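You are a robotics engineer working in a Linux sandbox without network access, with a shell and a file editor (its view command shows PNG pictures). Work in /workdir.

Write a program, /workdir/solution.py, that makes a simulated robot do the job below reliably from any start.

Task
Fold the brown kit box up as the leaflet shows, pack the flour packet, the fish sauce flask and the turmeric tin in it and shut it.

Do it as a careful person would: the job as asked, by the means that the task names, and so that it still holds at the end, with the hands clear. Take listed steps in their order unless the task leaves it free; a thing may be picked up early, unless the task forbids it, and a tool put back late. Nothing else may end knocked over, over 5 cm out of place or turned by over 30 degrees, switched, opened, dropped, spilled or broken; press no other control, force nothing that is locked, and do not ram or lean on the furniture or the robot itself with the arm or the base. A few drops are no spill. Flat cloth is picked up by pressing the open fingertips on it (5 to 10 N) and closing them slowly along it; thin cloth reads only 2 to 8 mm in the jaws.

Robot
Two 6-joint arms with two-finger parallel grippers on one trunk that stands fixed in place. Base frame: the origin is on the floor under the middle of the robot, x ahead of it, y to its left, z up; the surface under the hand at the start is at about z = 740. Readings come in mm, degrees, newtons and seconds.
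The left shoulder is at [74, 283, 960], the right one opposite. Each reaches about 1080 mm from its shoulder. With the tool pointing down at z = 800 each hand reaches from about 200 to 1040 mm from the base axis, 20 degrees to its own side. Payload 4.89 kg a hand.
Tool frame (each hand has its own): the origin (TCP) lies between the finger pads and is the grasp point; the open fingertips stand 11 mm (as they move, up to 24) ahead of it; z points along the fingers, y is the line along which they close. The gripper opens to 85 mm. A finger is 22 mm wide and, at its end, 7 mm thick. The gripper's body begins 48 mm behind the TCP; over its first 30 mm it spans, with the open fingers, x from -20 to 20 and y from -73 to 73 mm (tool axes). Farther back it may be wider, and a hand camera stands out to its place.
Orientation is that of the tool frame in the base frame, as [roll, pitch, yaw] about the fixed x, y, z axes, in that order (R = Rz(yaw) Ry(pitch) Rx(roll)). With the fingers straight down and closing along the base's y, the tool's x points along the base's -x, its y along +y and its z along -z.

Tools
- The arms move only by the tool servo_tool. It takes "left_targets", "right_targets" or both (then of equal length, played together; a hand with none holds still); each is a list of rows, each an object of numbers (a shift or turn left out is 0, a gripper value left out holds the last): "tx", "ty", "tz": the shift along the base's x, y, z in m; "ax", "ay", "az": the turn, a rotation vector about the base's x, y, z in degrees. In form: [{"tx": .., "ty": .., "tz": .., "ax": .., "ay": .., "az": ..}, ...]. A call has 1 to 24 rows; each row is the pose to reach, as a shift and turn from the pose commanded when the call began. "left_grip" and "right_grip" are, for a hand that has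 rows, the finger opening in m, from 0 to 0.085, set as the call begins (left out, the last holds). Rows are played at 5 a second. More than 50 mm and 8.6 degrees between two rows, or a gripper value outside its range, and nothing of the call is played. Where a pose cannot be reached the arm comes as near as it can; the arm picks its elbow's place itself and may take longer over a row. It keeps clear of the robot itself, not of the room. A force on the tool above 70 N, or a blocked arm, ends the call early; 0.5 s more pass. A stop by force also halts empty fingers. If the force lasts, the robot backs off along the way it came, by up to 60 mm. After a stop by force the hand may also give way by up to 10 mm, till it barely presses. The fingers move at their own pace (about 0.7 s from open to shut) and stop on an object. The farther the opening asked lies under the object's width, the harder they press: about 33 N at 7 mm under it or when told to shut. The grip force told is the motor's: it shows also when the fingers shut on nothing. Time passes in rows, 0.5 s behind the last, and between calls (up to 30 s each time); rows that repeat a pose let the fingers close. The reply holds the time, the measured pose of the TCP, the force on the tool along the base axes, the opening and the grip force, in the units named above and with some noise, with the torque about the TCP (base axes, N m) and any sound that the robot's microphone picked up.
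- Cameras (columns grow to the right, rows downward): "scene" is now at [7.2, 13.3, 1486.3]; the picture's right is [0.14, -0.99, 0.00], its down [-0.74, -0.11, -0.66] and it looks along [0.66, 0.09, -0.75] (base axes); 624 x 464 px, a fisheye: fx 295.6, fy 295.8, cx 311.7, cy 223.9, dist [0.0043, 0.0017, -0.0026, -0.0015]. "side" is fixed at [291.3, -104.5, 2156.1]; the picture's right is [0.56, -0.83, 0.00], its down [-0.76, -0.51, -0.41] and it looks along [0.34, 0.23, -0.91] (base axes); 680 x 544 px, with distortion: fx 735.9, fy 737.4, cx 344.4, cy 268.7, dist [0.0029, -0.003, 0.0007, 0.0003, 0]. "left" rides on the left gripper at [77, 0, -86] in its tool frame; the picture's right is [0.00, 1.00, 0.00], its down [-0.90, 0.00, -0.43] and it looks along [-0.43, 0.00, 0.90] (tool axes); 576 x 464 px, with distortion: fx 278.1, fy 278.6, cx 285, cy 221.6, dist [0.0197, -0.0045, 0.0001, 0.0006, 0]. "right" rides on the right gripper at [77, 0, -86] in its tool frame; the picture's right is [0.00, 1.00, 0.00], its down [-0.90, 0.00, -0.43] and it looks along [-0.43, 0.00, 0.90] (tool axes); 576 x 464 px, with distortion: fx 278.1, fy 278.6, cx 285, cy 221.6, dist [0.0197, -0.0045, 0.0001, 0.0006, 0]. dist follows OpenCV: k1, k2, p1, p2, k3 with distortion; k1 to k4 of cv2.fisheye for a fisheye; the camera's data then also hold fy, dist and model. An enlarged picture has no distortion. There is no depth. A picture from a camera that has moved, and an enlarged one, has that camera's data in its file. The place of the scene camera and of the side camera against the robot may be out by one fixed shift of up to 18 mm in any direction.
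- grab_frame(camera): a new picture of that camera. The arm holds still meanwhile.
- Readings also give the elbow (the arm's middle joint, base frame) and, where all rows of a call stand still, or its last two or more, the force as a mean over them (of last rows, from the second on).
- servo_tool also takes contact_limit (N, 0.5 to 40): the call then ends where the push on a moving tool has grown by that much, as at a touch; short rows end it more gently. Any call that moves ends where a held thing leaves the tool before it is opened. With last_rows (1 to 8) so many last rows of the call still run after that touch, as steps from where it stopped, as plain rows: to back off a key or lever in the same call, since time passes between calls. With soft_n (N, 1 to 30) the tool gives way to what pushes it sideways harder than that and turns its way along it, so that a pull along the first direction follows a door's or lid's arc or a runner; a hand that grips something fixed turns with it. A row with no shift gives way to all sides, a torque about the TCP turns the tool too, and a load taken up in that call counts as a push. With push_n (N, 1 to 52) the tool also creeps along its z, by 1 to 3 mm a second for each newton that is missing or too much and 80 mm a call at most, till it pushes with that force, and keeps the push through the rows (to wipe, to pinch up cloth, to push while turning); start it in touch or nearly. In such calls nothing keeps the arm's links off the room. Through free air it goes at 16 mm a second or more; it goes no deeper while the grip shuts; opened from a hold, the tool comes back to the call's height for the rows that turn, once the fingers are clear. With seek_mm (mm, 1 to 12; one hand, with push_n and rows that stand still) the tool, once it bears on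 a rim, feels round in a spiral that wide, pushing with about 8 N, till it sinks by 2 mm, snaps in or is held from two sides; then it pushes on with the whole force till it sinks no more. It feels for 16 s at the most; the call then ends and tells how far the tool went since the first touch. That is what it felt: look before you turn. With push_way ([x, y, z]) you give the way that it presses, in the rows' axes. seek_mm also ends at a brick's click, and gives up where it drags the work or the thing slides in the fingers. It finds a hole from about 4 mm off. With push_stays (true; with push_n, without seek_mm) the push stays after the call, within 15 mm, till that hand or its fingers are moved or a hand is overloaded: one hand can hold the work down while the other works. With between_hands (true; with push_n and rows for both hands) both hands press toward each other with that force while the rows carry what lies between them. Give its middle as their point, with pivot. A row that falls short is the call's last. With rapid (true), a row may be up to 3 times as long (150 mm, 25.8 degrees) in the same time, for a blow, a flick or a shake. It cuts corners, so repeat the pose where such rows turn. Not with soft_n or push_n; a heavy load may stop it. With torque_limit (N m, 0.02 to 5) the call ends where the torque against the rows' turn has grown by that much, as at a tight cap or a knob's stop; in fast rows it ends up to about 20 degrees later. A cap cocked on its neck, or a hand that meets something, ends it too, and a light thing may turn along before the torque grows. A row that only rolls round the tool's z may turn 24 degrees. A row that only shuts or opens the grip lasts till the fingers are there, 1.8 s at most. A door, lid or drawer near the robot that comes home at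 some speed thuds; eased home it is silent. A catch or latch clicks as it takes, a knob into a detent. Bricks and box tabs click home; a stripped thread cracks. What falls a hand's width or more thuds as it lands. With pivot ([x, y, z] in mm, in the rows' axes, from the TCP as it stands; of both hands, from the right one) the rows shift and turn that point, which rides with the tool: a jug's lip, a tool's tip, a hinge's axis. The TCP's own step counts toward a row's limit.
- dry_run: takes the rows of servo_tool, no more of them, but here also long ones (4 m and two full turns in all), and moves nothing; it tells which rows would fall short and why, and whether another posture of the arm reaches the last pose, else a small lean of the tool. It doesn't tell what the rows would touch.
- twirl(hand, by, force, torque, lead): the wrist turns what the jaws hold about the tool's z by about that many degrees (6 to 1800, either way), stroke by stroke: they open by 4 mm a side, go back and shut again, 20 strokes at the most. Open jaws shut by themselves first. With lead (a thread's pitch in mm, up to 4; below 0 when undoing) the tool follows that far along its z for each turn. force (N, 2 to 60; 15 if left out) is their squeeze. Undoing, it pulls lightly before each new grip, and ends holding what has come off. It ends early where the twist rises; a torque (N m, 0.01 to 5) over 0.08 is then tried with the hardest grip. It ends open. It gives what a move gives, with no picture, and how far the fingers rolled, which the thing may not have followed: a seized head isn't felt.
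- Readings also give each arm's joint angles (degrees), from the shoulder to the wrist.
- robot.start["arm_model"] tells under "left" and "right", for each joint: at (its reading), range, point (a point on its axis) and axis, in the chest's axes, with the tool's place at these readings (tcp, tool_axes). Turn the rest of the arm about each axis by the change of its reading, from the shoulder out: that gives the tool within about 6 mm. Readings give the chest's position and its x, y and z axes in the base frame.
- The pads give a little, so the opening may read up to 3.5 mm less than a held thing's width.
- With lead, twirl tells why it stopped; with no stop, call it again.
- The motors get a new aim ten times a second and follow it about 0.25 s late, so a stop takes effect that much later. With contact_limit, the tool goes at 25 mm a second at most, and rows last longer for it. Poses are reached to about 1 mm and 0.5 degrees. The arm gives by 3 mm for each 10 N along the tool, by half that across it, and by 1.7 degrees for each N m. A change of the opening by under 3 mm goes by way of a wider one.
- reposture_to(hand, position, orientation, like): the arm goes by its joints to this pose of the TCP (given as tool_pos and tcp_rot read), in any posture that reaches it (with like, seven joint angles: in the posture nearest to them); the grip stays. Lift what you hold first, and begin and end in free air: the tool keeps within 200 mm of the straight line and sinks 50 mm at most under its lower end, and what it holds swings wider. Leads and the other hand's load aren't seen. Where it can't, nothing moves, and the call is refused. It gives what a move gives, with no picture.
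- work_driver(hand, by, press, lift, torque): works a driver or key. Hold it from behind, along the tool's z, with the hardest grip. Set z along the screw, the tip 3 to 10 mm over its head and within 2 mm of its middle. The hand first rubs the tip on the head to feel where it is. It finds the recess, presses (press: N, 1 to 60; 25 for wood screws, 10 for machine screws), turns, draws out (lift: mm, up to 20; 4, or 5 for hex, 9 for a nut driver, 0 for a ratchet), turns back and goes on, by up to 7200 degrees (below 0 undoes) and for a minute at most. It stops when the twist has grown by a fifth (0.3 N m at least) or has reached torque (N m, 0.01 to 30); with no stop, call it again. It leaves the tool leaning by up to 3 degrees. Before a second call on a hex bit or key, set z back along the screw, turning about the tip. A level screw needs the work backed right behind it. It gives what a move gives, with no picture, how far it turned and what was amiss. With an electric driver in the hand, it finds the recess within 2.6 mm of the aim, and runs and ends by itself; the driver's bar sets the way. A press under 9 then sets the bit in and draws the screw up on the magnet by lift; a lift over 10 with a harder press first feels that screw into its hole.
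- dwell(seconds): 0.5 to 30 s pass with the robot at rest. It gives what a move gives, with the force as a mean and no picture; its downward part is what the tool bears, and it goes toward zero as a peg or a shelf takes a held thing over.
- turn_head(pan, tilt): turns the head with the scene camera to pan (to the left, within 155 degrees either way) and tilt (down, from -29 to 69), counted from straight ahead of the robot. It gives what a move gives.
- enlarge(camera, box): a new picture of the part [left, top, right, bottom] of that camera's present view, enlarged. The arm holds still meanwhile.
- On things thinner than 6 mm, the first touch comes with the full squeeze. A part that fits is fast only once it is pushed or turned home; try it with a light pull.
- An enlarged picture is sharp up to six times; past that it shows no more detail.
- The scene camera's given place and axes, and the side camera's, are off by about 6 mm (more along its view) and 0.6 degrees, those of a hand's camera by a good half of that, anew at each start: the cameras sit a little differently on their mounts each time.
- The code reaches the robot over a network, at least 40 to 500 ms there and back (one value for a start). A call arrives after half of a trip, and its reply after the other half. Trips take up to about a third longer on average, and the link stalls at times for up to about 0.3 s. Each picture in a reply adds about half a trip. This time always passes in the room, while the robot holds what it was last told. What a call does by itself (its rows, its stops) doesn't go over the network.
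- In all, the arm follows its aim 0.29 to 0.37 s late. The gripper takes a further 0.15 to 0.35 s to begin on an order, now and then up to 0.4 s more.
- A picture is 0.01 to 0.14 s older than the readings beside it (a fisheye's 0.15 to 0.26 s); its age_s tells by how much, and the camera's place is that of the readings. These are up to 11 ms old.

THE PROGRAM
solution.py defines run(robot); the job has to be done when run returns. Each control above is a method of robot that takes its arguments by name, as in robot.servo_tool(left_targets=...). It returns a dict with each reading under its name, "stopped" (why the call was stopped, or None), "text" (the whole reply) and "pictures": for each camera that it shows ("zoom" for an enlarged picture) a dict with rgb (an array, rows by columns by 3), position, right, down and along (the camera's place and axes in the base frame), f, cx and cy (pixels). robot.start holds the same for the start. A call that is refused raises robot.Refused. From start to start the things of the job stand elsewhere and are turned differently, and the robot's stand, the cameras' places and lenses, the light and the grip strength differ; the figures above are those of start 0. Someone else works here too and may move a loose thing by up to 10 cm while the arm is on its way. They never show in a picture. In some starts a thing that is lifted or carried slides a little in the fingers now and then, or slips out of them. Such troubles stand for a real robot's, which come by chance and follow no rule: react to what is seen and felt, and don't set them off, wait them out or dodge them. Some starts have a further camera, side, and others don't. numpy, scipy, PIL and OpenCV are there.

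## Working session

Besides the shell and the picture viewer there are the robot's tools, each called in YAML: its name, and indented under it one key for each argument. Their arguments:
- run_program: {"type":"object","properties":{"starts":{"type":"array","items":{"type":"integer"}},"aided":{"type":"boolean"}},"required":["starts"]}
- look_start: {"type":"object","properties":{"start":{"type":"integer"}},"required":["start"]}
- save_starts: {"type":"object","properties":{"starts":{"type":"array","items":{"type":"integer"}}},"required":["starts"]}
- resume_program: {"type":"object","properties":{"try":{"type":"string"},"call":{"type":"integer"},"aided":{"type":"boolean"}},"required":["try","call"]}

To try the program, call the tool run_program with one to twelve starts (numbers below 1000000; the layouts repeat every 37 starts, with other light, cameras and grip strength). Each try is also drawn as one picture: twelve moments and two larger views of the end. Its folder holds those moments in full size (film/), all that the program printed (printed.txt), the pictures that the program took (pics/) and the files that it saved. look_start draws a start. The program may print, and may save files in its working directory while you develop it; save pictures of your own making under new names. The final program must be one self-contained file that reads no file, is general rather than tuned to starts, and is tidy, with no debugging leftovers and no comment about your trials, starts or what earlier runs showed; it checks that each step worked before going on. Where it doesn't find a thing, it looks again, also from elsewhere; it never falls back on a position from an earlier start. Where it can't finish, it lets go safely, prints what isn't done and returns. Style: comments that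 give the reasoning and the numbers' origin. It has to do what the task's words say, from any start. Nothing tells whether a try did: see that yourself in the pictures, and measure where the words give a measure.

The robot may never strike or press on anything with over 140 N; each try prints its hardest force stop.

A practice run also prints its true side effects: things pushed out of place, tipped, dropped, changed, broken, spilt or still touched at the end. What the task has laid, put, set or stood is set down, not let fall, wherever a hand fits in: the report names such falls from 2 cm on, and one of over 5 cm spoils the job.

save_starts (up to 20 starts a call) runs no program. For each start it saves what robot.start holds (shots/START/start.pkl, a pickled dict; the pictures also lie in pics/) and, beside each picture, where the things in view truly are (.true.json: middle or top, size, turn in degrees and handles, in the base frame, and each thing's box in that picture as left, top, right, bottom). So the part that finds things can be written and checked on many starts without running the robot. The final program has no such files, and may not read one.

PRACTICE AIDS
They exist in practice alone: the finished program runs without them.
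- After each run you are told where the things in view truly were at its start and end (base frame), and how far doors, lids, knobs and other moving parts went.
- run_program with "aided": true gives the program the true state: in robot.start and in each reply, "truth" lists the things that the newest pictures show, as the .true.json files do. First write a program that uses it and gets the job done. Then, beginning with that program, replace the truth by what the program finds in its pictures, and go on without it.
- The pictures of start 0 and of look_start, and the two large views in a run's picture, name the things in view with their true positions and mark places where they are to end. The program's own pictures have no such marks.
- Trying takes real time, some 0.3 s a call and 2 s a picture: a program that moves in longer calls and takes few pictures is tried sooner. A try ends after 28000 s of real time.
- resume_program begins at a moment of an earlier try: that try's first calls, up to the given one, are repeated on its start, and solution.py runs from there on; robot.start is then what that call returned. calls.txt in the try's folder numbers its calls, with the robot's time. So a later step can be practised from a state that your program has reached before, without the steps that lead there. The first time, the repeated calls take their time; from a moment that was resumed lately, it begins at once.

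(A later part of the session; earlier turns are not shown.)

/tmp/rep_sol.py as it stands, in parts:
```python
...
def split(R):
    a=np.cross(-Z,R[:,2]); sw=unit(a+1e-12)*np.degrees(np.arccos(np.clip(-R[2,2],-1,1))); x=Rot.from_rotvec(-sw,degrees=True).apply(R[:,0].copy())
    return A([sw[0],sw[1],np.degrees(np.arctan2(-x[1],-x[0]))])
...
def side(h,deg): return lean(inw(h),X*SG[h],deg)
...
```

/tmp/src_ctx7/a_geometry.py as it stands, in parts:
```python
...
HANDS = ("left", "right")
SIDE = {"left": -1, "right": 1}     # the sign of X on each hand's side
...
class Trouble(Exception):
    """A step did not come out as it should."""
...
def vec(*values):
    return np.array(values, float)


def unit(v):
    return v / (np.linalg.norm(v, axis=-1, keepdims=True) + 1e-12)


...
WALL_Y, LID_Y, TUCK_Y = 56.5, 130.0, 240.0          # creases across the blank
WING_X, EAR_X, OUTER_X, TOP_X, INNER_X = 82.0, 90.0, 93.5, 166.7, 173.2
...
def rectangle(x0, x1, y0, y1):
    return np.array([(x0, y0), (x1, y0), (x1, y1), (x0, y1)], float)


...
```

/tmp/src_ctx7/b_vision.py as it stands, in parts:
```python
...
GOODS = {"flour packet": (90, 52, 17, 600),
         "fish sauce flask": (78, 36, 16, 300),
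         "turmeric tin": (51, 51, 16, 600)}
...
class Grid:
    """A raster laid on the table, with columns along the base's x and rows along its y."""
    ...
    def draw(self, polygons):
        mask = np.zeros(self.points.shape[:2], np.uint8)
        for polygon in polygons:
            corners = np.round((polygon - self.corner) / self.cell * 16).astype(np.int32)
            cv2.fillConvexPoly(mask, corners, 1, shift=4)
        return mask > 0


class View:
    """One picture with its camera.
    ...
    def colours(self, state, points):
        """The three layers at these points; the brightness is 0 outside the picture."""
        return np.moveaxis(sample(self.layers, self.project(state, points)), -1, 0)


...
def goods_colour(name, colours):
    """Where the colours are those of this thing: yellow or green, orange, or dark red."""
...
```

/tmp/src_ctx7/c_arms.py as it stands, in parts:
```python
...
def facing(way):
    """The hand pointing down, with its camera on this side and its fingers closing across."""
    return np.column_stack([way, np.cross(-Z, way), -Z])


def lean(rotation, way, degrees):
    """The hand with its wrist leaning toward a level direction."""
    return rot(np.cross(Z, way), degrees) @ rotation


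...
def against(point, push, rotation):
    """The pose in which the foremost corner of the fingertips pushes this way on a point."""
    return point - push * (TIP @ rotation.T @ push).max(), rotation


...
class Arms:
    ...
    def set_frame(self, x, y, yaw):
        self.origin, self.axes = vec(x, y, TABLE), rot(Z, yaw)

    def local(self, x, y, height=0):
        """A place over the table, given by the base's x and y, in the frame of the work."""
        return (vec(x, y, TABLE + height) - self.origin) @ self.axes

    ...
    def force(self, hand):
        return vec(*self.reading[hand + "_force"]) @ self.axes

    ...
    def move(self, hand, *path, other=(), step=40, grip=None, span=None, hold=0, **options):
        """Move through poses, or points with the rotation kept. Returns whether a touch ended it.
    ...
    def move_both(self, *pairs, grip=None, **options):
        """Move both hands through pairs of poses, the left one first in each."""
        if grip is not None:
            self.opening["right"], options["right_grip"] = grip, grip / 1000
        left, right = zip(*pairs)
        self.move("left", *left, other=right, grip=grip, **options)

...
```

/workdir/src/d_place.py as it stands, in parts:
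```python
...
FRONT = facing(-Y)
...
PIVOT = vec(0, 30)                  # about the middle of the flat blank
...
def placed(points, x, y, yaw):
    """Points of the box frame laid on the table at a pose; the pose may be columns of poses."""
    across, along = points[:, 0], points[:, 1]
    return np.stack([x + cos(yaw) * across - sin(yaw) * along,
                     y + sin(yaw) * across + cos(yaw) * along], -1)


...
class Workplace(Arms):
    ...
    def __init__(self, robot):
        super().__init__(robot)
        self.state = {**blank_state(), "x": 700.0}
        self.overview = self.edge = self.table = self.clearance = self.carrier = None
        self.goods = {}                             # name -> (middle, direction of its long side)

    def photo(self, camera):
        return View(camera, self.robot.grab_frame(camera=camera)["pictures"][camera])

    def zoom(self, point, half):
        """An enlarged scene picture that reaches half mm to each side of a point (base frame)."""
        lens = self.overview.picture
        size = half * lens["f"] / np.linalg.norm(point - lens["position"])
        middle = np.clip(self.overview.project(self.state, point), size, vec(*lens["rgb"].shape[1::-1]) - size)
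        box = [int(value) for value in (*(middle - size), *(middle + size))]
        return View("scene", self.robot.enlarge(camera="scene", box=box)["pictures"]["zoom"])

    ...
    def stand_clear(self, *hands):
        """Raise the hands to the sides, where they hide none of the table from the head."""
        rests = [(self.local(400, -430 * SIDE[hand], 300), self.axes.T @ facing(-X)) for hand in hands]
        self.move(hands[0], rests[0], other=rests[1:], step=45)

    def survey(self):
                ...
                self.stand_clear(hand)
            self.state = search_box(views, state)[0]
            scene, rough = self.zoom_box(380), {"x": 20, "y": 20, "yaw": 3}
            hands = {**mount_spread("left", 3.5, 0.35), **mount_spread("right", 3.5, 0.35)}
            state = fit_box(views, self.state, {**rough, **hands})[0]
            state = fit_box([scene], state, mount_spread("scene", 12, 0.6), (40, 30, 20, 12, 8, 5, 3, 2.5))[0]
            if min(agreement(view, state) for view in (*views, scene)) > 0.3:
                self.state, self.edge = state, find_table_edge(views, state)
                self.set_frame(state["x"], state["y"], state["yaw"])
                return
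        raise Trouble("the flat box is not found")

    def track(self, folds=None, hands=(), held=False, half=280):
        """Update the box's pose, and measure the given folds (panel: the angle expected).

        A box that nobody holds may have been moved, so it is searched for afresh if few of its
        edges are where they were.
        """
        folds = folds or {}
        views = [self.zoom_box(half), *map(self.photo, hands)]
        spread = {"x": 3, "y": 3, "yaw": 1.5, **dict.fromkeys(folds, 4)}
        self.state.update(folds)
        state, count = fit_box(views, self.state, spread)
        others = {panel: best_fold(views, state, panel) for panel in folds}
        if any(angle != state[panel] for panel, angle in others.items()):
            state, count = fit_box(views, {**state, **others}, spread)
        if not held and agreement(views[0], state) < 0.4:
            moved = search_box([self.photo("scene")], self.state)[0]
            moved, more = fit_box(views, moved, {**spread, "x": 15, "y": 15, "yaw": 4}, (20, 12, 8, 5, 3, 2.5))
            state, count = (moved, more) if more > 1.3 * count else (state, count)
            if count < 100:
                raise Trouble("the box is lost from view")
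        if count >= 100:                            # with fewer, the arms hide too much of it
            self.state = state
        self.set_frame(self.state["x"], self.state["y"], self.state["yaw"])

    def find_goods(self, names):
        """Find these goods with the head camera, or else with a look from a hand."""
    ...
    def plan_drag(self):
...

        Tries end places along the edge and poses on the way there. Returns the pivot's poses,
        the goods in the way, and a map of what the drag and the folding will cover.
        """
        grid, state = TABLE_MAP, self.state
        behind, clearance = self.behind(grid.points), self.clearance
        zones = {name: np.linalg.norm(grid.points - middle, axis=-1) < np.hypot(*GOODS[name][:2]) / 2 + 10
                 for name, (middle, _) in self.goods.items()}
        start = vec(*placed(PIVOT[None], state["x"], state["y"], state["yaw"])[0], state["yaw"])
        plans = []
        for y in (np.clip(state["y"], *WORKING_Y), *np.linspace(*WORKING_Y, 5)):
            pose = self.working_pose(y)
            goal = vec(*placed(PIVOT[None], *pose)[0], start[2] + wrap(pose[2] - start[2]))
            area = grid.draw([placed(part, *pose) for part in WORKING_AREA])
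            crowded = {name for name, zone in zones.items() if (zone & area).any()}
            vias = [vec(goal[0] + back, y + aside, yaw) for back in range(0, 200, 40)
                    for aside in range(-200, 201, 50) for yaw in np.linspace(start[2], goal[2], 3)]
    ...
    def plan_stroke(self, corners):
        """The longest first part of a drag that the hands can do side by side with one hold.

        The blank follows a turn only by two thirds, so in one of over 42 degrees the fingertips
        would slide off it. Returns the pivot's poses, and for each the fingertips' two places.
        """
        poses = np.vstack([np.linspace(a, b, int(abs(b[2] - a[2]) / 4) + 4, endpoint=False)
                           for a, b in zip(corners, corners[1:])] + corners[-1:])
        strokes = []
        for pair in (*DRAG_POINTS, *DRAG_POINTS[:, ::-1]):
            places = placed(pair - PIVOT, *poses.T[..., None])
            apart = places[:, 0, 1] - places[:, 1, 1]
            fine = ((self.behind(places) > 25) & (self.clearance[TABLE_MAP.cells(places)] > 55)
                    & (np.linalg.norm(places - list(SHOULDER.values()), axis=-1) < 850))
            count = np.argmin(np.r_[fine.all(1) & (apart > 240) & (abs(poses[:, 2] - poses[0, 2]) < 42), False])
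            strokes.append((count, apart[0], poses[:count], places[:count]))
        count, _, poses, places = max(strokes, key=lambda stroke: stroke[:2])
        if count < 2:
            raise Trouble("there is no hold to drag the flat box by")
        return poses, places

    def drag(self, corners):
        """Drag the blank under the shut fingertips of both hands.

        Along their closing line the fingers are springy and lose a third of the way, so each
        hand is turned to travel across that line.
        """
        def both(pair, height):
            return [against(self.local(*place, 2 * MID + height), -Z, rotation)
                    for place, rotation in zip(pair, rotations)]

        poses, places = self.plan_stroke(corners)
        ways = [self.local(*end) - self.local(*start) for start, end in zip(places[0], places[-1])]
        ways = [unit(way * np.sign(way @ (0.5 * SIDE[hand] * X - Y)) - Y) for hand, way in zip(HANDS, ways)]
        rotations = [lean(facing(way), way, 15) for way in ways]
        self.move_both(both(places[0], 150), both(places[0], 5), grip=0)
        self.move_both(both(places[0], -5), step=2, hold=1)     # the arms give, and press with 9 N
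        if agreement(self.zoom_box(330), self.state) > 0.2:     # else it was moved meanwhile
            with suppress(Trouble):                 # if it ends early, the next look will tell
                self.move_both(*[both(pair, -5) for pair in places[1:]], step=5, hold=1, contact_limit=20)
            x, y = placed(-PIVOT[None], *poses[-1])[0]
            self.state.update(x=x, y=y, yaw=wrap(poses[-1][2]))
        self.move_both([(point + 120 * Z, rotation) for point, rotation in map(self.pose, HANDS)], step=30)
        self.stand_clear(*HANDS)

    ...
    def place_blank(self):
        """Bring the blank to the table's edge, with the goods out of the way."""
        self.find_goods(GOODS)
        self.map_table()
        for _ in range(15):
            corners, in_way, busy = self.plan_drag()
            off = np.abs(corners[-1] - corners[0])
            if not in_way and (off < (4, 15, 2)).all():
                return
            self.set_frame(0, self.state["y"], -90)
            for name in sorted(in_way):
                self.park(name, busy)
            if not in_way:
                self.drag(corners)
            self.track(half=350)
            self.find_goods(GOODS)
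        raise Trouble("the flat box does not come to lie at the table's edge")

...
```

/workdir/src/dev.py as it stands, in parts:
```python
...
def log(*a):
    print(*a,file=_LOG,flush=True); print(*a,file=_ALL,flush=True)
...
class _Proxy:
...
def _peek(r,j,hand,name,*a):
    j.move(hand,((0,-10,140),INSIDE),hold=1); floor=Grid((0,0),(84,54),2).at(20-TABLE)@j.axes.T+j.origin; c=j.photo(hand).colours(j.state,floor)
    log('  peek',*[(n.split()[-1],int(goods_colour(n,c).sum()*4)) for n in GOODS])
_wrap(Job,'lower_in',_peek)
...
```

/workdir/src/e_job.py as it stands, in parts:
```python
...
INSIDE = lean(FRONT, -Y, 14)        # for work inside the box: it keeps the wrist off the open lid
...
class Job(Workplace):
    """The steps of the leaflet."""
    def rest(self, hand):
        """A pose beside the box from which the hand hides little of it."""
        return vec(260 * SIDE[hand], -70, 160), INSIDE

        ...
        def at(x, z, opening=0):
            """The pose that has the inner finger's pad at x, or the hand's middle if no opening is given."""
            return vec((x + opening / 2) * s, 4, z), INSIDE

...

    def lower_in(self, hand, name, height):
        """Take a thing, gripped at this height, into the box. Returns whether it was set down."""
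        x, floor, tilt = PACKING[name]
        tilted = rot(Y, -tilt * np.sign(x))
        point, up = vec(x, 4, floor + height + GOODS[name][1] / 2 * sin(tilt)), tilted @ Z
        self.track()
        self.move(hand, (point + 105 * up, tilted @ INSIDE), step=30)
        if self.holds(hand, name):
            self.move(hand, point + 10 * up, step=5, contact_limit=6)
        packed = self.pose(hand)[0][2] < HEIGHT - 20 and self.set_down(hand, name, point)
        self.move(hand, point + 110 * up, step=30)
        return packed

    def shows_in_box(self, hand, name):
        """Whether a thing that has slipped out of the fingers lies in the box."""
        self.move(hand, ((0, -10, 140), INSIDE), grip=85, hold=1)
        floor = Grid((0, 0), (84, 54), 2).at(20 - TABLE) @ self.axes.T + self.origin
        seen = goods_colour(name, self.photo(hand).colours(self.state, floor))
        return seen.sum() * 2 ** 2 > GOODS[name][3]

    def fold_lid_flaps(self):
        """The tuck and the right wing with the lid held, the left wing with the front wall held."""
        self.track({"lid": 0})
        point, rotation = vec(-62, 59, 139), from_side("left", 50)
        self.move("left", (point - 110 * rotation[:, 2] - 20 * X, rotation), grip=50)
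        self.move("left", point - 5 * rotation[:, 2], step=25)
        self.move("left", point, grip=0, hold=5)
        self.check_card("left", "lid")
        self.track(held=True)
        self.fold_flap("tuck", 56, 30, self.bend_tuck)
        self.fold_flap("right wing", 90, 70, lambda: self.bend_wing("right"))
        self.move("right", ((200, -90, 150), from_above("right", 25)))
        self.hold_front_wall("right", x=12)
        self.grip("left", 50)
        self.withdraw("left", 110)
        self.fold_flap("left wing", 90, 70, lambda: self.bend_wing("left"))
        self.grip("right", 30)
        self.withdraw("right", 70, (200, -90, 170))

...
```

```bash
cd /workdir && python3 - <<'EOF'
p='src/e_job.py'; s=open(p).read()
a=s.index("            self.carrier = None\n            packed = packed or"); b=s.index("    def lower_in(")
s=s[:a]+'''            self.carrier = None
            self.move(hand, self.rest(hand))
            if packed or self.fell_into_box(hand, name):
                return
        raise Trouble(f"the {name} keeps slipping in the fingers")

'''+s[b:]
a=s.index("    def shows_in_box("); b=s.index("    def fold_lid_flaps(")
s=s[:a]+'''    def fell_into_box(self, hand, name):
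        """Find a thing that has slipped out of the fingers. Returns whether it lies in the box."""
        self.stand_clear(*HANDS)
        self.track()
        with suppress(Trouble):
            self.find_goods([name])
            return (np.abs(self.local(*self.goods[name][0])[:2]) < (OUTER_X, WALL_Y + 10)).all()
        self.move(hand, self.rest(hand), ((0, -10, 140), INSIDE), hold=1)
        view, grid = self.photo(hand), Grid(self.origin, 110, 2)
        self.move(hand, self.rest(hand))
        warm, green, _ = colours = view.colours(self.state, grid.at(20))
        floor = grid.draw([placed(rectangle(-84, 84, -54, 54), *self.place())])
        card = (abs(warm - green - 0.42) < 0.17) & (warm < 2)       # this holds in deep shade too
        if (goods_colour(name, colours) & floor & ~card).sum() * grid.cell ** 2 < GOODS[name][3]:
            raise Trouble(f"the {name} has slipped out of the fingers and is not found")
        return True

'''+s[b:]
s=s.replace('self.set_frame(self.state["x"], self.state["y"], self.state["yaw"])','self.set_frame(*self.place())')
open(p,'w').write(s)

p='src/d_place.py'; s=open(p).read()
s=s.replace('''    def photo(self, camera):''','''    def place(self):
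        return self.state["x"], self.state["y"], self.state["yaw"]

    def photo(self, camera):''')
s=s.replace('self.set_frame(self.state["x"], self.state["y"], self.state["yaw"])','self.set_frame(*self.place())')
s=s.replace('self.set_frame(state["x"], state["y"], state["yaw"])','self.set_frame(*self.place())')
s=s.replace('''        start = vec(*placed(PIVOT[None], state["x"], state["y"], state["yaw"])[0], state["yaw"])''','''        start = vec(*placed(PIVOT[None], *self.place())[0], state["yaw"])''')
s=s.replace('''        ways = [unit(way * np.sign(way @ (0.5 * SIDE[hand] * X - Y)) - Y) for hand, way in zip(HANDS, ways)]
        rotations = [lean(facing(way), way, 15) for way in ways]
''','''        rotations = [lean(facing(unit(way * np.sign(way @ (0.5 * SIDE[hand] * X - Y)))), -way, 15)
                     for hand, way in zip(HANDS, ways)]
''')
open(p,'w').write(s)
p='src/dev.py'; s=open(p).read()
s=s.replace("log('  peek',*[(n.split()[-1],int(goods_colour(n,c).sum()*4)) for n in GOODS])","log('  peek',*[(n.split()[-1],int((goods_colour(n,c)&~((abs(c[0]-c[1]-.42)<.17)&(c[0]<2))).sum()*4)) for n in GOODS])")
open(p,'w').write(s)
EOF
./build dev; grep -n "ways" -A3 src/d_place.py | head -20;  timeout 550 python3 tools/mock2.py 4 25 6 34 33 18 2 11 21 22 -k 2>&1 | cut -c1-200 | tail -40
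```

```text
1593 solution.py
231:        ways = [self.local(*end) - self.local(*start) for start, end in zip(places[0], places[-1])]
232-        rotations = [lean(facing(unit(way * np.sign(way @ (0.5 * SIDE[hand] * X - Y)))), -way, 15)
233:                     for hand, way in zip(HANDS, ways)]
234-        self.move_both(both(places[0], 150), both(places[0], 5), grip=0)
235-        self.move_both(both(places[0], -5), step=2, hold=1)     # the arms give, and press with 9 N
236-        if agreement(self.zoom_box(330), self.state) > 0.2:     # else it was moved meanwhile
start 4 406: The box is folded, packed and shut.
   209 calls 558 s [-19]
start 25 592: The box is folded, packed and shut.
   218 calls 580 s [-14]
start 6 549: The box is folded, packed and shut.
   200 calls 541 s [-19]
start 34 600:   IK call 28 ['move_both', 'drag', 'place_blank'] left [ 4. 71.  6. 63. 91. -2.] 3
  IK call 34 ['move_both', 'drag', 'place_blank'] left [ 2. 70. 10. 65. 91. -4.] 0
The box is folded, packed and shut.
   226 calls 605 s [39, 34]
start 33 448: The box is folded, packed and shut.
   226 calls 610 s [-40, -18]
start 18 541: The box is folded, packed and shut.
   226 calls 613 s [-39, -41, -29, -15]
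start 2 456:   IK call 8 ['move_both', 'drag', 'place_blank'] left [17. 75. -1. 59. 87.  9.] 11
The box is folded, packed and shut.
   211 calls 576 s [39, 42, 30]
start 11 498: The box is folded, packed and shut.
   233 calls 624 s [42, 42, 10]
start 21 452: The box is folded, packed and shut.
   217 calls 590 s [-40, -40]
start 22 458: The box is folded, packed and shut.
   216 calls 591 s [-40, -40]
```

```bash
cd /workdir && python3 - <<'EOF'
p='src/d_place.py'; s=open(p).read()
s=s.replace('''        ways = [self.local(*end) - self.local(*start) for start, end in zip(places[0], places[-1])]
        rotations = [lean(facing(unit(way * np.sign(way @ (0.5 * SIDE[hand] * X - Y)))), -way, 15)
''','''        ways = [unit(self.local(*end) - self.local(*start) + 0.1 * Y) for start, end in zip(places[0], places[-1])]
        rotations = [lean(facing(way * np.sign(way @ (0.5 * SIDE[hand] * X - Y))), -way, 15)
''')
s=s.replace("axis=-1) < 850))","axis=-1) < 790))")
open(p,'w').write(s)
EOF
./build dev; nproc; for g in "0 1 2 3 4 5 6 7 8" "9 10 11 12 13 14 15 16 17" "18 19 20 21 22 23 24 25 26 27" "28 29 30 31 32 33 34 35 36"; do timeout 560 python3 tools/mock2.py $g -k > /tmp/m_${g%% *}.txt 2>&1 & done; wait; cat /tmp/m_0.txt /tmp/m_9.txt /tmp/m_18.txt /tmp/m_28.txt | sed 's/The box is folded, packed and shut./ok/' | tr '\n' ' ' | sed 's/start /\n/g; s/  */ /g; s/[0-9]* calls [0-9]* s//g' | cut -c1-220
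```

```text
1593 solution.py
2

0 543: ok  [0] 
1 548: IK call 18 ['move_both', 'drag', 'place_blank'] left [ 16. 77. -5. 57. 93. -13.] 1 IK call 19 ['move_both', 'drag', 'place_blank'] left [ 16. 99. -29. 55. 93. -13.] 0 IK call 20 ['move_both', 'drag', 'place_blank'
2 456: IK call 8 ['move_both', 'drag', 'place_blank'] left [17. 75. -1. 59. 87. 9.] 11 ok  [39, 42, 30] 
3 501: ok  [20] 
4 406: ok  [-19] 
5 447: ok  [-2] 
6 549: ok  [-19] 
7 547: ok  [2] 
8 498: ok  [10] 
9 547: ok  [16] 
10 403: ok  [23] 
11 498: ok  [42, 42, 10] 
12 453: ok  [21, 13] 
13 550: ok  [14] 
14 452: ok  [9] 
15 394: ok  [-31] 
16 548: ok  [10] 
17 538: ok  [28] 
18 541: ok  [-39, -41, -29, -15] 
19 504: ok  [13, 13] 
20 402: ok  [2] 
21 452: ok  [-40, -40] 
22 458: ok  [-40, -40] 
23 499: ok  [-38, -40, -13, -13] 
24 549: ok  [31] 
25 592: ok  [-14] 
26 454: ok  [-41, -27, -14] 
27 449: ok  [6] 
28 452: ok  [32] 
29 445: ok  [13] 
30 500: ok  [-39, -39, -42, -16] 
31 448: ok  [-26] 
32 452: ok  [-20] 
33 448: ok  [-40, -18] 
34 600: Stopped: there is no hold to drag the flat box by. Not done: lay it at the table's edge, fold the back wall, fold the front wall, fold the ears, fold the left wall, fold the right wall, pack the fish sauce flask,
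35 547: ok  [40, 26] 
36 493: ok  [-41, -41, -19] 
```

```bash
cd /workdir && cat > exp/f4.py <<'EOF'
def run(robot):
    r=_Proxy(robot); j=Job(r); j.overview=View('scene',r.start['pictures']['scene'])
    def pose():
        j.zoom(vec(650,0,740),60); b=_T['box']; return vec(*b['centre'][:2],b['yaw'])
    def go(tag,R,shift,depth=5,step=5,**o):
        p0=pose(); pair=np.array([(-205,0),(205,0)],float); piv=placed(PIVOT[None],*p0)[0]
        P=[placed(pair-PIVOT,*(piv+k*vec(*shift)),p0[2]) for k in np.linspace(0,1,2)]
        both=lambda pr,h:[against(j.local(*pl,3+h),-Z,R) for pl in pr]
        j.move_both(both(P[0],40),both(P[0],5),grip=0); j.move_both(both(P[0],-depth),step=3,hold=1)
        j.move_both(*[both(p,-depth) for p in P[1:]],step=step,hold=1,**o); F=[j.force(h) for h in HANDS]
        j.move_both(both(P[-1],40),step=20); p1=pose()
        log('FR',tag,shift,'got',p1[2]-p0[2],placed(PIVOT[None],*p1)[0]-piv,*[f"{np.hypot(*f[:2])/f[2]:.2f}({f[2]:.0f})" for f in F])
    j.move_both([((-260,690,150),FRONT),((130,690,150),FRONT)])
    near,away=lean(FRONT,-Y,15),lean(FRONT,Y,15)
    go('pull',near,(-50,0)); go('push',near,(50,0)); go('push',away,(-50,0)); go('pull',away,(50,0))
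    go('pull fast',near,(-50,0),step=15); go('push lim',near,(50,0),contact_limit=20)
    go('pull deep',near,(-50,0),depth=12); go('side',near,(0,50)); go('vert',FRONT,(50,0)); go('pull35',lean(FRONT,-Y,35),(-50,0))
EOF
./xp exp/f4.py
```

```text
(no output)
```

run_program:
  starts: [0]
  aided: true

```text
start 0: the program ran to its end; ended at 82 s after 61 calls; force stops 0; side effects: none; picture: runs/042_start0/film.png
truly, at the start (base frame, mm): brown kit box middle [691.0, 68.0, 741.0], turned -90.0 degrees; flour packet middle [664.0, 453.0, 748.0], turned -146.0 degrees; brown kit box inside top [695.0, 68.0, 743.0], turned -90.0 degrees; fish sauce flask middle [724.0, -288.0, 748.0], turned -164.0 degrees; turmeric tin middle [838.0, -215.0, 748.0], turned -55.0 degrees; brown kit box left inner wall middle [692.0, 277.0, 741.0], turned to 0.0 degrees (shut 90.0, open 0.0); brown kit box right front ear middle [599.0, -47.0, 741.0], turned to -0.0 degrees (shut 90.0, open 0.0); brown kit box left wall top middle [692.0, 238.0, 741.0], turned to 0.0 degrees (shut 90.0, open 0.0); brown kit box right inner wall middle [690.0, -141.0, 741.0], turned to 0.0 degrees (shut 90.0, open 0.0); brown kit box left front ear middle [600.0, 184.0, 741.0], turned to -0.0 degrees (shut 90.0, open 0.0); brown kit box right wall top middle [691.0, -102.0, 741.0], turned to 0.0 degrees (shut 90.0, open 0.0); brown kit box left outer wall middle [691.0, 198.0, 741.0], turned to -0.0 degrees (shut 90.0, open 0.0); brown kit box right outer wall middle [691.0, -62.0, 741.0], turned to -0.0 degrees (shut 90.0, open 0.0); brown kit box front wall middle [598.0, 69.0, 741.0], turned to -0.0 degrees (shut 90.0, open 0.0); brown kit box left back ear middle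 [783.0, 183.0, 741.0], turned to 0.0 degrees (shut 90.0, open 0.0); brown kit box right back ear middle [782.0, -47.0, 741.0], turned to 0.0 degrees (shut 90.0, open 0.0)
truly, at the end (base frame, mm): brown kit box middle [640.0, 110.0, 742.0], turned -90.0 degrees; flour packet middle [664.0, 453.0, 748.0], turned -146.0 degrees; brown kit box inside top [644.0, 110.0, 743.0], turned -90.0 degrees; fish sauce flask middle [724.0, -288.0, 748.0], turned -164.0 degrees; turmeric tin middle [838.0, -215.0, 748.0], turned -55.0 degrees; brown kit box left inner wall middle [640.0, 319.0, 742.0], turned to 0.1 degrees (shut 90.0, open 0.0); brown kit box right inner wall middle [641.0, -99.0, 742.0], turned to 0.1 degrees (shut 90.0, open 0.0); brown kit box left wall top middle [640.0, 280.0, 742.0], turned to -0.1 degrees (shut 90.0, open 0.0); brown kit box right wall top middle [641.0, -60.0, 742.0], turned to -0.1 degrees (shut 90.0, open 0.0); brown kit box left outer wall middle [640.0, 240.0, 742.0], turned to 0.0 degrees (shut 90.0, open 0.0); brown kit box right outer wall middle [640.0, -20.0, 742.0], turned to 0.0 degrees (shut 90.0, open 0.0); brown kit box left front ear middle [549.0, 225.0, 742.0], turned to 0.0 degrees (shut 90.0, open 0.0); brown kit box right front ear middle [549.0, -5.0, 742.0], turned to 0.0 degrees (shut 90.0, open 0.0); brown kit box left back ear middle [732.0, 225.0, 742.0], turned to 0.0 degrees (shut 90.0, open 0.0); brown kit box right back ear middle [732.0, -5.0, 742.0], turned to 0.0 degrees (shut 90.0, open 0.0); brown kit box front wall middle [548.0, 110.0, 742.0], turned to 0.1 degrees (shut 90.0, open 0.0)
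truly, parts that move: brown kit box left inner wall turns from 90 (shut) to 0 (open) degrees: 0 at the start, 0 to 0.4 on the way, 0.1 at the end; brown kit box right front ear turns from 90 (shut) to 0 (open) degrees: -0 at the start, -0 to -0 on the way, 0 at the end; brown kit box left wall top turns from 90 (shut) to 0 (open) degrees: 0 at the start, -0.4 to 0 on the way, -0.1 at the end; brown kit box right inner wall turns from 90 (shut) to 0 (open) degrees: 0 at the start, 0 to 0.4 on the way, 0.1 at the end; brown kit box left front ear turns from 90 (shut) to 0 (open) degrees: -0 at the start, -0 to -0 on the way, 0 at the end; brown kit box right wall top turns from 90 (shut) to 0 (open) degrees: 0 at the start, -0.3 to 0 on the way, -0.1 at the end; brown kit box left outer wall turns from 90 (shut) to 0 (open) degrees: -0 at the start, -0 to -0 on the way, 0 at the end; brown kit box right outer wall turns from 90 (shut) to 0 (open) degrees: -0 at the start, -0 to -0 on the way, 0 at the end
```

```bash
cd /workdir && ./brief | grep FR
```

```text
FR pull (-50, 0) got 0.0 [-37. 0.] 0.41(8) 0.48(8)
FR push (50, 0) got 0.0 [42. 0.] 0.45(8) 0.36(12)
FR push (-50, 0) got 0.0 [-35. 1.] 0.39(8) 0.42(10)
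FR pull (50, 0) got 0.0 [41. 0.] 0.36(10) 0.33(13)
FR pull fast (-50, 0) got 0.0 [-37. 0.] 0.42(10) 0.39(10)
FR push lim (50, 0) got 0.0 [10. 0.] 1.02(0) 0.50(1)
FR pull deep (-50, 0) got 0.0 [-39. 1.] 0.40(20) 0.35(22)
FR side (0, 50) got 0.0 [3. 39.] 0.23(11) 0.41(11)
FR vert (50, 0) got 0.0 [41. 0.] 0.24(12) 0.46(12)
FR pull35 (-50, 0) got 0.0 [-40. 1.] 0.46(9) 0.37(10)
```

```bash
cd /workdir && sed -n '/^2[89] /,/^3[7] /p' L/moves.txt | cut -c1-220 | head -24
```

```text
28 t39 move_both<go l [-274.2  701.5    4.9] F[-2.3 -2.6 10.5] w0.0 r [136.6 701.2   5. ] F[ 3.  -1.8 10. ] w0.0 
29 t41 move_both<go l [-273.5  653.6    5.2] F[-0.9  4.   9.8] w0.0 r [135.7 653.5   5.2] F[0.2 3.7 9.5] w0.0 
30 t42 move_both<go l [-273.9  651.8   45.9] F[ 0.7 -0.5  0.6] w0.0 r [136.2 651.7  44.4] F[ 0.3 -0.2  0.2] w0.0 
31 enlarge {'camera': 'scene', 'box': [324, 211, 360, 247]} zoom<pose
FR pull fast (-50, 0) got 0.0 [-37.   0.] 0.42(10) 0.39(10)
32 enlarge {'camera': 'scene', 'box': [324, 211, 360, 247]} zoom<pose
33 t44 move_both<go l [-274.8  663.1   11.4] F[0.1 0.3 0.3] w0.0 r [136.  665.6  12. ] F[ 0.2  0.7 -0.8] w0.0 
34 t46 move_both<go l [-273.8  664.1    4.9] F[ 0.2 -2.1 11.4] w0.0 r [136.2 665.2   5.2] F[ 1.2 -1.4  9.7] w0.0 
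35 t47 move_both<go l [-273.3  672.8    5.2] F[0.1 0.5 0.5] w0.0 r [135.3 673.6   5.4] F[0.  0.7 1.4] w0.0 stopped in row 4 (left hand): touch
36 t49 move_both<go l [-274.3  715.2   44.7] F[-0.  -1.4 -0.7] w0.0 r [135.  715.   45.1] F[-0.5  0.3  0.8] w0.0 
37 enlarge {'camera': 'scene', 'box': [324, 211, 360, 247]} zoom<pose
```

```bash
cd /workdir && python3 - <<'EOF'
p='src/d_place.py'; s=open(p).read()
s=s.replace('''        ways = [unit(self.local(*end) - self.local(*start) + 0.1 * Y) for start, end in zip(places[0], places[-1])]
        rotations = [lean(facing(way * np.sign(way @ (0.5 * SIDE[hand] * X - Y))), -way, 15)
                     for hand, way in zip(HANDS, ways)]
''','''        if np.abs(places - places[0]).max() < 50:   # a last correction allows for the slip
            places = places[0] + 1.3 * (places - places[0])
        # Each hand leans along its way, toward the robot or its own side.
        ways = [self.local(*end) - self.local(*start) for start, end in zip(places[0], places[-1])]
        ways = [unit(way * np.sign(way @ (0.5 * SIDE[hand] * X - Y)) - Y) for hand, way in zip(HANDS, ways)]
        rotations = [lean(facing(way), way, 15) for way in ways]
''')
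s=s.replace('''        """Drag the blank under the shut fingertips of both hands.

        Along their closing line the fingers are springy and lose a third of the way, so each
        hand is turned to travel across that line.
        """
''','''        """Drag the blank under the shut fingertips of both hands."""
''')
s=s.replace("axis=-1) < 790))","axis=-1) < 850)\n                    & (np.linalg.norm(places - places[0], axis=-1) < 155))")
s=s.replace(" & (abs(poses[:, 2] - poses[0, 2]) < 42)","")
s=s.replace('''        The blank follows a turn only by two thirds, so in one of over 42 degrees the fingertips
        would slide off it. Returns the pivot's poses, and for each the fingertips' two places.
''','''        The blank follows the fingertips only by about two thirds, so on a way of over 155 mm they
        would slide off it. Returns the pivot's poses, and for each the fingertips' two places.
''')
s=s.replace("        for _ in range(15):\n            corners, in_way","        for _ in range(24):\n            corners, in_way")
s=s.replace("int(abs(b[2] - a[2]) / 4) + 4,","int(abs(b[2] - a[2]) / 3) + 6,")
open(p,'w').write(s)
EOF
./build dev
for g in "0 1 2 3 4 5 6 7 8 9 10 11 12 13 14 15 16 17" "18 19 20 21 22 23 24 25 26 27 28 29 30 31 32 33 34 35 36"; do timeout 570 python3 tools/mock2.py $g -k > /tmp/m_${g%% *}.txt 2>&1 & done; wait; cat /tmp/m_0.txt /tmp/m_18.txt | sed 's/The box is folded, packed and shut./ok/' | tr '\n' ' ' | sed 's/start /\n/g; s/  */ /g; s/[0-9]* calls [0-9]* s//g' | cut -c1-220 | tr '\n' '|'
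```

```text
1593 solution.py
|0 543: ok  [0] |1 548: ok  [17, 7] |2 456: ok  [39, 32, 28, 12] |3 501: ok  [20] |4 406: ok  [-17, -2] |5 447: ok  [-2] |6 549: ok  [-14, -5] |7 547: ok  [2] |8 498: ok  [7, 3] |9 547: ok  [16] |10 403: ok  [17, 6] |11 498: ok  [0, 43, 33, 18] |12 453: ok  [22, 12] |13 550: ok  [12, 2] |14 452: ok  [9] |15 394: ok  [-23, -8] |16 548: ok  [10] |17 538: ok  [20, 8] |18 541: ok  [-50, -41, -19, -13] |19 504: ok  [13, 13] |20 402: ok  [0, 2] |21 452: ok  [-29, -29, -21] |22 458: ok  [-40, -27, -13] |23 499: ok  [-33, -37, -22, -13] |24 549: ok  [23, 8] |25 592: ok  [-14] |26 454: ok  [-28, -30, -9, -14] |27 449: ok  [4, 2] |28 452: ok  [22, 10] |29 445: ok  [12, 1] |30 500: ok  [-48, -45, -28, -15] |31 448: ok  [-21, -5] |32 452: ok  [-18, -2] |33 448: ok  [-25, -24, -9] |34 600: ok  [45, 26, 3] |35 547: ok  [31, 27, 8] |36 493: ok  [-39, -29, -21, -12] |
```

run_program:
  starts: [71,43,70]
  aided: true

```text
start 71: the program ran to its end; ended at 504 s after 194 calls; force stops 0; side effects: none; picture: runs/043_start71/film.png
truly, at the start (base frame, mm): brown kit box middle [784.0, 107.0, 741.0], turned -163.0 degrees; flour packet middle [690.0, 385.0, 748.0], turned 105.0 degrees; brown kit box inside top [785.0, 103.0, 743.0], turned -163.0 degrees; fish sauce flask middle [774.0, -328.0, 748.0], turned -162.0 degrees; turmeric tin middle [661.0, -181.0, 748.0], turned 26.0 degrees; brown kit box right lid wing middle [732.0, -100.0, 741.0], turned to 0.0 degrees (shut 90.0, open 0.0); brown kit box right inner wall middle [584.0, 48.0, 741.0], turned to -0.0 degrees (shut 90.0, open 0.0); brown kit box right back ear middle [700.0, -13.0, 741.0], turned to 0.0 degrees (shut 90.0, open 0.0); brown kit box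 right wall top middle [621.0, 59.0, 741.0], turned to 0.0 degrees (shut 90.0, open 0.0); brown kit box right outer wall middle [659.0, 70.0, 741.0], turned to -0.0 degrees (shut 90.0, open 0.0); brown kit box front wall middle [758.0, 196.0, 741.0], turned to 0.0 degrees (shut 90.0, open 0.0); brown kit box right front ear middle [648.0, 162.0, 741.0], turned to -0.0 degrees (shut 90.0, open 0.0); brown kit box left front ear middle [868.0, 228.0, 741.0], turned to -0.0 degrees (shut 90.0, open 0.0); brown kit box lid middle [837.0, -70.0, 741.0], turned to -0.0 degrees (shut 90.0, open 0.0); brown kit box back wall middle [811.0, 18.0, 741.0], turned to -0.0 degrees (shut 90.0, open 0.0); brown kit box tuck flap middle [862.0, -154.0, 741.0], turned to -0.0 degrees (shut 90.0, open 0.0)
truly, at the end (base frame, mm): brown kit box middle [682.0, 82.0, 741.0], turned -90.0 degrees; flour packet middle [690.0, 479.0, 748.0], turned 104.0 degrees; brown kit box inside top [686.0, 82.0, 743.0], turned -90.0 degrees; fish sauce flask middle [774.0, -328.0, 748.0], turned -162.0 degrees; turmeric tin middle [673.0, -400.0, 748.0], turned 26.0 degrees; brown kit box tuck flap middle [802.0, 81.0, 948.0], turned to 0.4 degrees (shut 90.0, open 0.0); brown kit box left lid wing middle [776.0, 190.0, 863.0], turned to -0.0 degrees (shut 90.0, open 0.0); brown kit box right lid wing middle [774.0, -28.0, 863.0], turned to 1.1 degrees (shut 90.0, open 0.0); brown kit box lid middle [776.0, 81.0, 864.0], turned to -0.4 degrees (shut 90.0, open 0.0); brown kit box left inner wall middle [682.0, 187.0, 817.0], turned to 61.6 degrees (shut 90.0, open 0.0); brown kit box left wall top middle [683.0, 221.0, 802.0], turned to 47.4 degrees (shut 90.0, open 0.0); brown kit box left front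 ear middle [649.0, 174.0, 778.0], turned to 86.3 degrees (shut 90.0, open 0.0); brown kit box left back ear middle [725.0, 176.0, 782.0], turned to 79.1 degrees (shut 90.0, open 0.0); brown kit box left outer wall middle [682.0, 198.0, 770.0], turned to 50.8 degrees (shut 90.0, open 0.0); brown kit box right front ear middle [647.0, -10.0, 778.0], turned to 85.5 degrees (shut 90.0, open 0.0); brown kit box right back ear middle [724.0, -13.0, 782.0], turned to 80.1 degrees (shut 90.0, open 0.0)
truly, parts that move: brown kit box right lid wing turns from 90 (shut) to 0 (open) degrees: 0 at the start, -0.2 to 1.9 on the way, 1.1 at the end; brown kit box right inner wall turns from 90 (shut) to 0 (open) degrees: -0 at the start, -0 to 0.7 on the way, 0.7 at the end; brown kit box right back ear turns from 90 (shut) to 0 (open) degrees: 0 at the start, 0 to 154.2 on the way, 80.1 at the end; brown kit box right wall top turns from 90 (shut) to 0 (open) degrees: 0 at the start, -0.2 to 0.9 on the way, 0.8 at the end; brown kit box right outer wall turns from 90 (shut) to 0 (open) degrees: -0 at the start, -0.1 to 4.2 on the way, 0.3 at the end; brown kit box front wall turns from 90 (shut) to 0 (open) degrees: 0 at the start, -4.2 to 144 on the way, 86.3 at the end; brown kit box right front ear turns from 90 (shut) to 0 (open) degrees: -0 at the start, -20.7 to 166.8 on the way, 85.5 at the end; brown kit box left front ear turns from 90 (shut) to 0 (open) degrees: -0 at the start, -20.7 to 166.2 on the way, 86.3 at the end
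Stopped: the left wall's tabs do not click home. Not done: fold the left wall, fold the right wall, pack the fish sauce flask, pack the flour packet, pack the turmeric tin, fold the tuck and the wings, shut the lid.

start 43: the program ran to its end; ended at 670 s after 288 calls; force stops 0; side effects: none; picture: runs/043_start43/film.png
truly, at the start (base frame, mm): brown kit box middle [731.0, -97.0, 741.0], turned -71.0 degrees; flour packet middle [783.0, 388.0, 748.0], turned -134.0 degrees; brown kit box inside top [735.0, -95.0, 743.0], turned -71.0 degrees; fish sauce flask middle [979.0, -297.0, 748.0], turned -41.0 degrees; turmeric tin middle [607.0, -398.0, 748.0], turned 107.0 degrees; brown kit box right front ear middle [682.0, -236.0, 741.0], turned to -0.0 degrees (shut 90.0, open 0.0); brown kit box front wall middle [643.0, -127.0, 741.0], turned to 0.0 degrees (shut 90.0, open 0.0); brown kit box right wall top middle [787.0, -257.0, 741.0], turned to 0.0 degrees (shut 90.0, open 0.0); brown kit box left inner wall middle [663.0, 101.0, 741.0], turned to 0.0 degrees (shut 90.0, open 0.0); brown kit box right outer wall middle [774.0, -220.0, 741.0], turned to -0.0 degrees (shut 90.0, open 0.0); brown kit box right inner wall middle [799.0, -294.0, 741.0], turned to 0.0 degrees (shut 90.0, open 0.0); brown kit box left wall top middle [675.0, 64.0, 741.0], turned to 0.0 degrees (shut 90.0, open 0.0); brown kit box left outer wall middle [689.0, 26.0, 741.0], turned to -0.0 degrees (shut 90.0, open 0.0); brown kit box left back ear middle [780.0, 42.0, 741.0], turned to 0.0 degrees (shut 90.0, open 0.0); brown kit box left front ear middle [607.0, -18.0, 741.0], turned to -0.0 degrees (shut 90.0, open 0.0); brown kit box right back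 ear middle [855.0, -176.0, 741.0], turned to 0.0 degrees (shut 90.0, open 0.0)
truly, at the end (base frame, mm): brown kit box middle [633.0, 26.0, 741.0], turned -91.0 degrees; flour packet middle [635.0, 58.0, 751.0], turned 180.0 degrees; brown kit box inside top [637.0, 26.0, 743.0], turned -91.0 degrees; fish sauce flask middle [631.0, -10.0, 751.0], turned -1.0 degrees; turmeric tin middle [635.0, 50.0, 768.0], turned 115.0 degrees
truly, parts that move: brown kit box right front ear turns from 90 (shut) to 0 (open) degrees: -0 at the start, -19.2 to 168.2 on the way, 89.5 at the end; brown kit box front wall turns from 90 (shut) to 0 (open) degrees: 0 at the start, -4 to 143.5 on the way, 89.3 at the end; brown kit box right wall top turns from 90 (shut) to 0 (open) degrees: 0 at the start, -0.3 to 99.1 on the way, 92.5 at the end; brown kit box left inner wall turns from 90 (shut) to 0 (open) degrees: 0 at the start, 0 to 109.7 on the way, 86.8 at the end; brown kit box right outer wall turns from 90 (shut) to 0 (open) degrees: -0 at the start, -0 to 90.3 on the way, 89.6 at the end; brown kit box right inner wall turns from 90 (shut) to 0 (open) degrees: 0 at the start, 0 to 107.3 on the way, 86.9 at the end; brown kit box left wall top turns from 90 (shut) to 0 (open) degrees: 0 at the start, -0.2 to 98.9 on the way, 92.6 at the end; brown kit box left outer wall turns from 90 (shut) to 0 (open) degrees: -0 at the start, -0.2 to 90.3 on the way, 89.6 at the end
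The box is folded, packed and shut.

start 70: the program ran to its end; ended at 846 s after 328 calls; force stops 0; side effects: none; picture: runs/043_start70/film.png
truly, at the start (base frame, mm): brown kit box middle [708.0, -105.0, 741.0], turned -32.0 degrees; flour packet middle [542.0, 193.0, 748.0], turned -72.0 degrees; brown kit box inside top [710.0, -101.0, 743.0], turned -32.0 degrees; fish sauce flask middle [556.0, -391.0, 748.0], turned -73.0 degrees; turmeric tin middle [512.0, -163.0, 748.0], turned 135.0 degrees; brown kit box left inner wall middle [531.0, 7.0, 741.0], turned to 0.0 degrees (shut 90.0, open 0.0); brown kit box left wall top middle [564.0, -14.0, 741.0], turned to 0.0 degrees (shut 90.0, open 0.0); brown kit box left back ear middle [659.0, 34.0, 741.0], turned to 0.0 degrees (shut 90.0, open 0.0); brown kit box left outer wall middle [598.0, -35.0, 741.0], turned to -0.0 degrees (shut 90.0, open 0.0); brown kit box left lid wing middle [714.0, 109.0, 741.0], turned to 0.0 degrees (shut 90.0, open 0.0); brown kit box left front ear middle [561.0, -120.0, 741.0], turned to -0.0 degrees (shut 90.0, open 0.0); brown kit box back wall middle [757.0, -26.0, 741.0], turned to -0.0 degrees (shut 90.0, open 0.0); brown kit box front wall middle [658.0, -183.0, 741.0], turned to 0.0 degrees (shut 90.0, open 0.0); brown kit box right front ear middle [756.0, -244.0, 741.0], turned to -0.0 degrees (shut 90.0, open 0.0); brown kit box lid middle [806.0, 51.0, 741.0], turned to -0.0 degrees (shut 90.0, open 0.0); brown kit box tuck flap middle [853.0, 126.0, 741.0], turned to -0.0 degrees (shut 90.0, open 0.0)
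truly, at the end (base frame, mm): brown kit box middle [552.0, -24.0, 741.0], turned -88.0 degrees; flour packet middle [550.0, 7.0, 751.0], turned 3.0 degrees; brown kit box inside top [556.0, -24.0, 743.0], turned -88.0 degrees; fish sauce flask middle [553.0, -60.0, 751.0], turned 2.0 degrees; turmeric tin middle [551.0, 0.0, 768.0], turned 146.0 degrees; brown kit box right wall top middle [554.0, -114.0, 814.0], turned to 92.6 degrees (shut 90.0, open 0.0); brown kit box right front ear middle [523.0, -115.0, 777.0], turned to 89.5 degrees (shut 90.0, open 0.0); brown kit box right outer wall middle [554.0, -118.0, 778.0], turned to 89.6 degrees (shut 90.0, open 0.0); brown kit box right lid wing middle [556.0, -106.0, 785.0], turned to 89.2 degrees (shut 90.0, open 0.0); brown kit box right inner wall middle [554.0, -110.0, 778.0], turned to 86.8 degrees (shut 90.0, open 0.0)
truly, parts that move: brown kit box left inner wall turns from 90 (shut) to 0 (open) degrees: 0 at the start, 0 to 110.7 on the way, 87.3 at the end; brown kit box left wall top turns from 90 (shut) to 0 (open) degrees: 0 at the start, -0.2 to 98.2 on the way, 92.2 at the end; brown kit box left back ear turns from 90 (shut) to 0 (open) degrees: 0 at the start, 0 to 153.1 on the way, 89.5 at the end; brown kit box left outer wall turns from 90 (shut) to 0 (open) degrees: -0 at the start, -0.2 to 90.3 on the way, 89.6 at the end; brown kit box left lid wing turns from 90 (shut) to 0 (open) degrees: 0 at the start, -0.1 to 172 on the way, 91.6 at the end; brown kit box left front ear turns from 90 (shut) to 0 (open) degrees: -0 at the start, -14.8 to 170.1 on the way, 89.5 at the end; brown kit box back wall turns from 90 (shut) to 0 (open) degrees: -0 at the start, -0.7 to 134 on the way, 91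 at the end; brown kit box front wall turns from 90 (shut) to 0 (open) degrees: 0 at the start, -3.8 to 142.2 on the way, 89.3 at the end
The box is folded, packed and shut.
```

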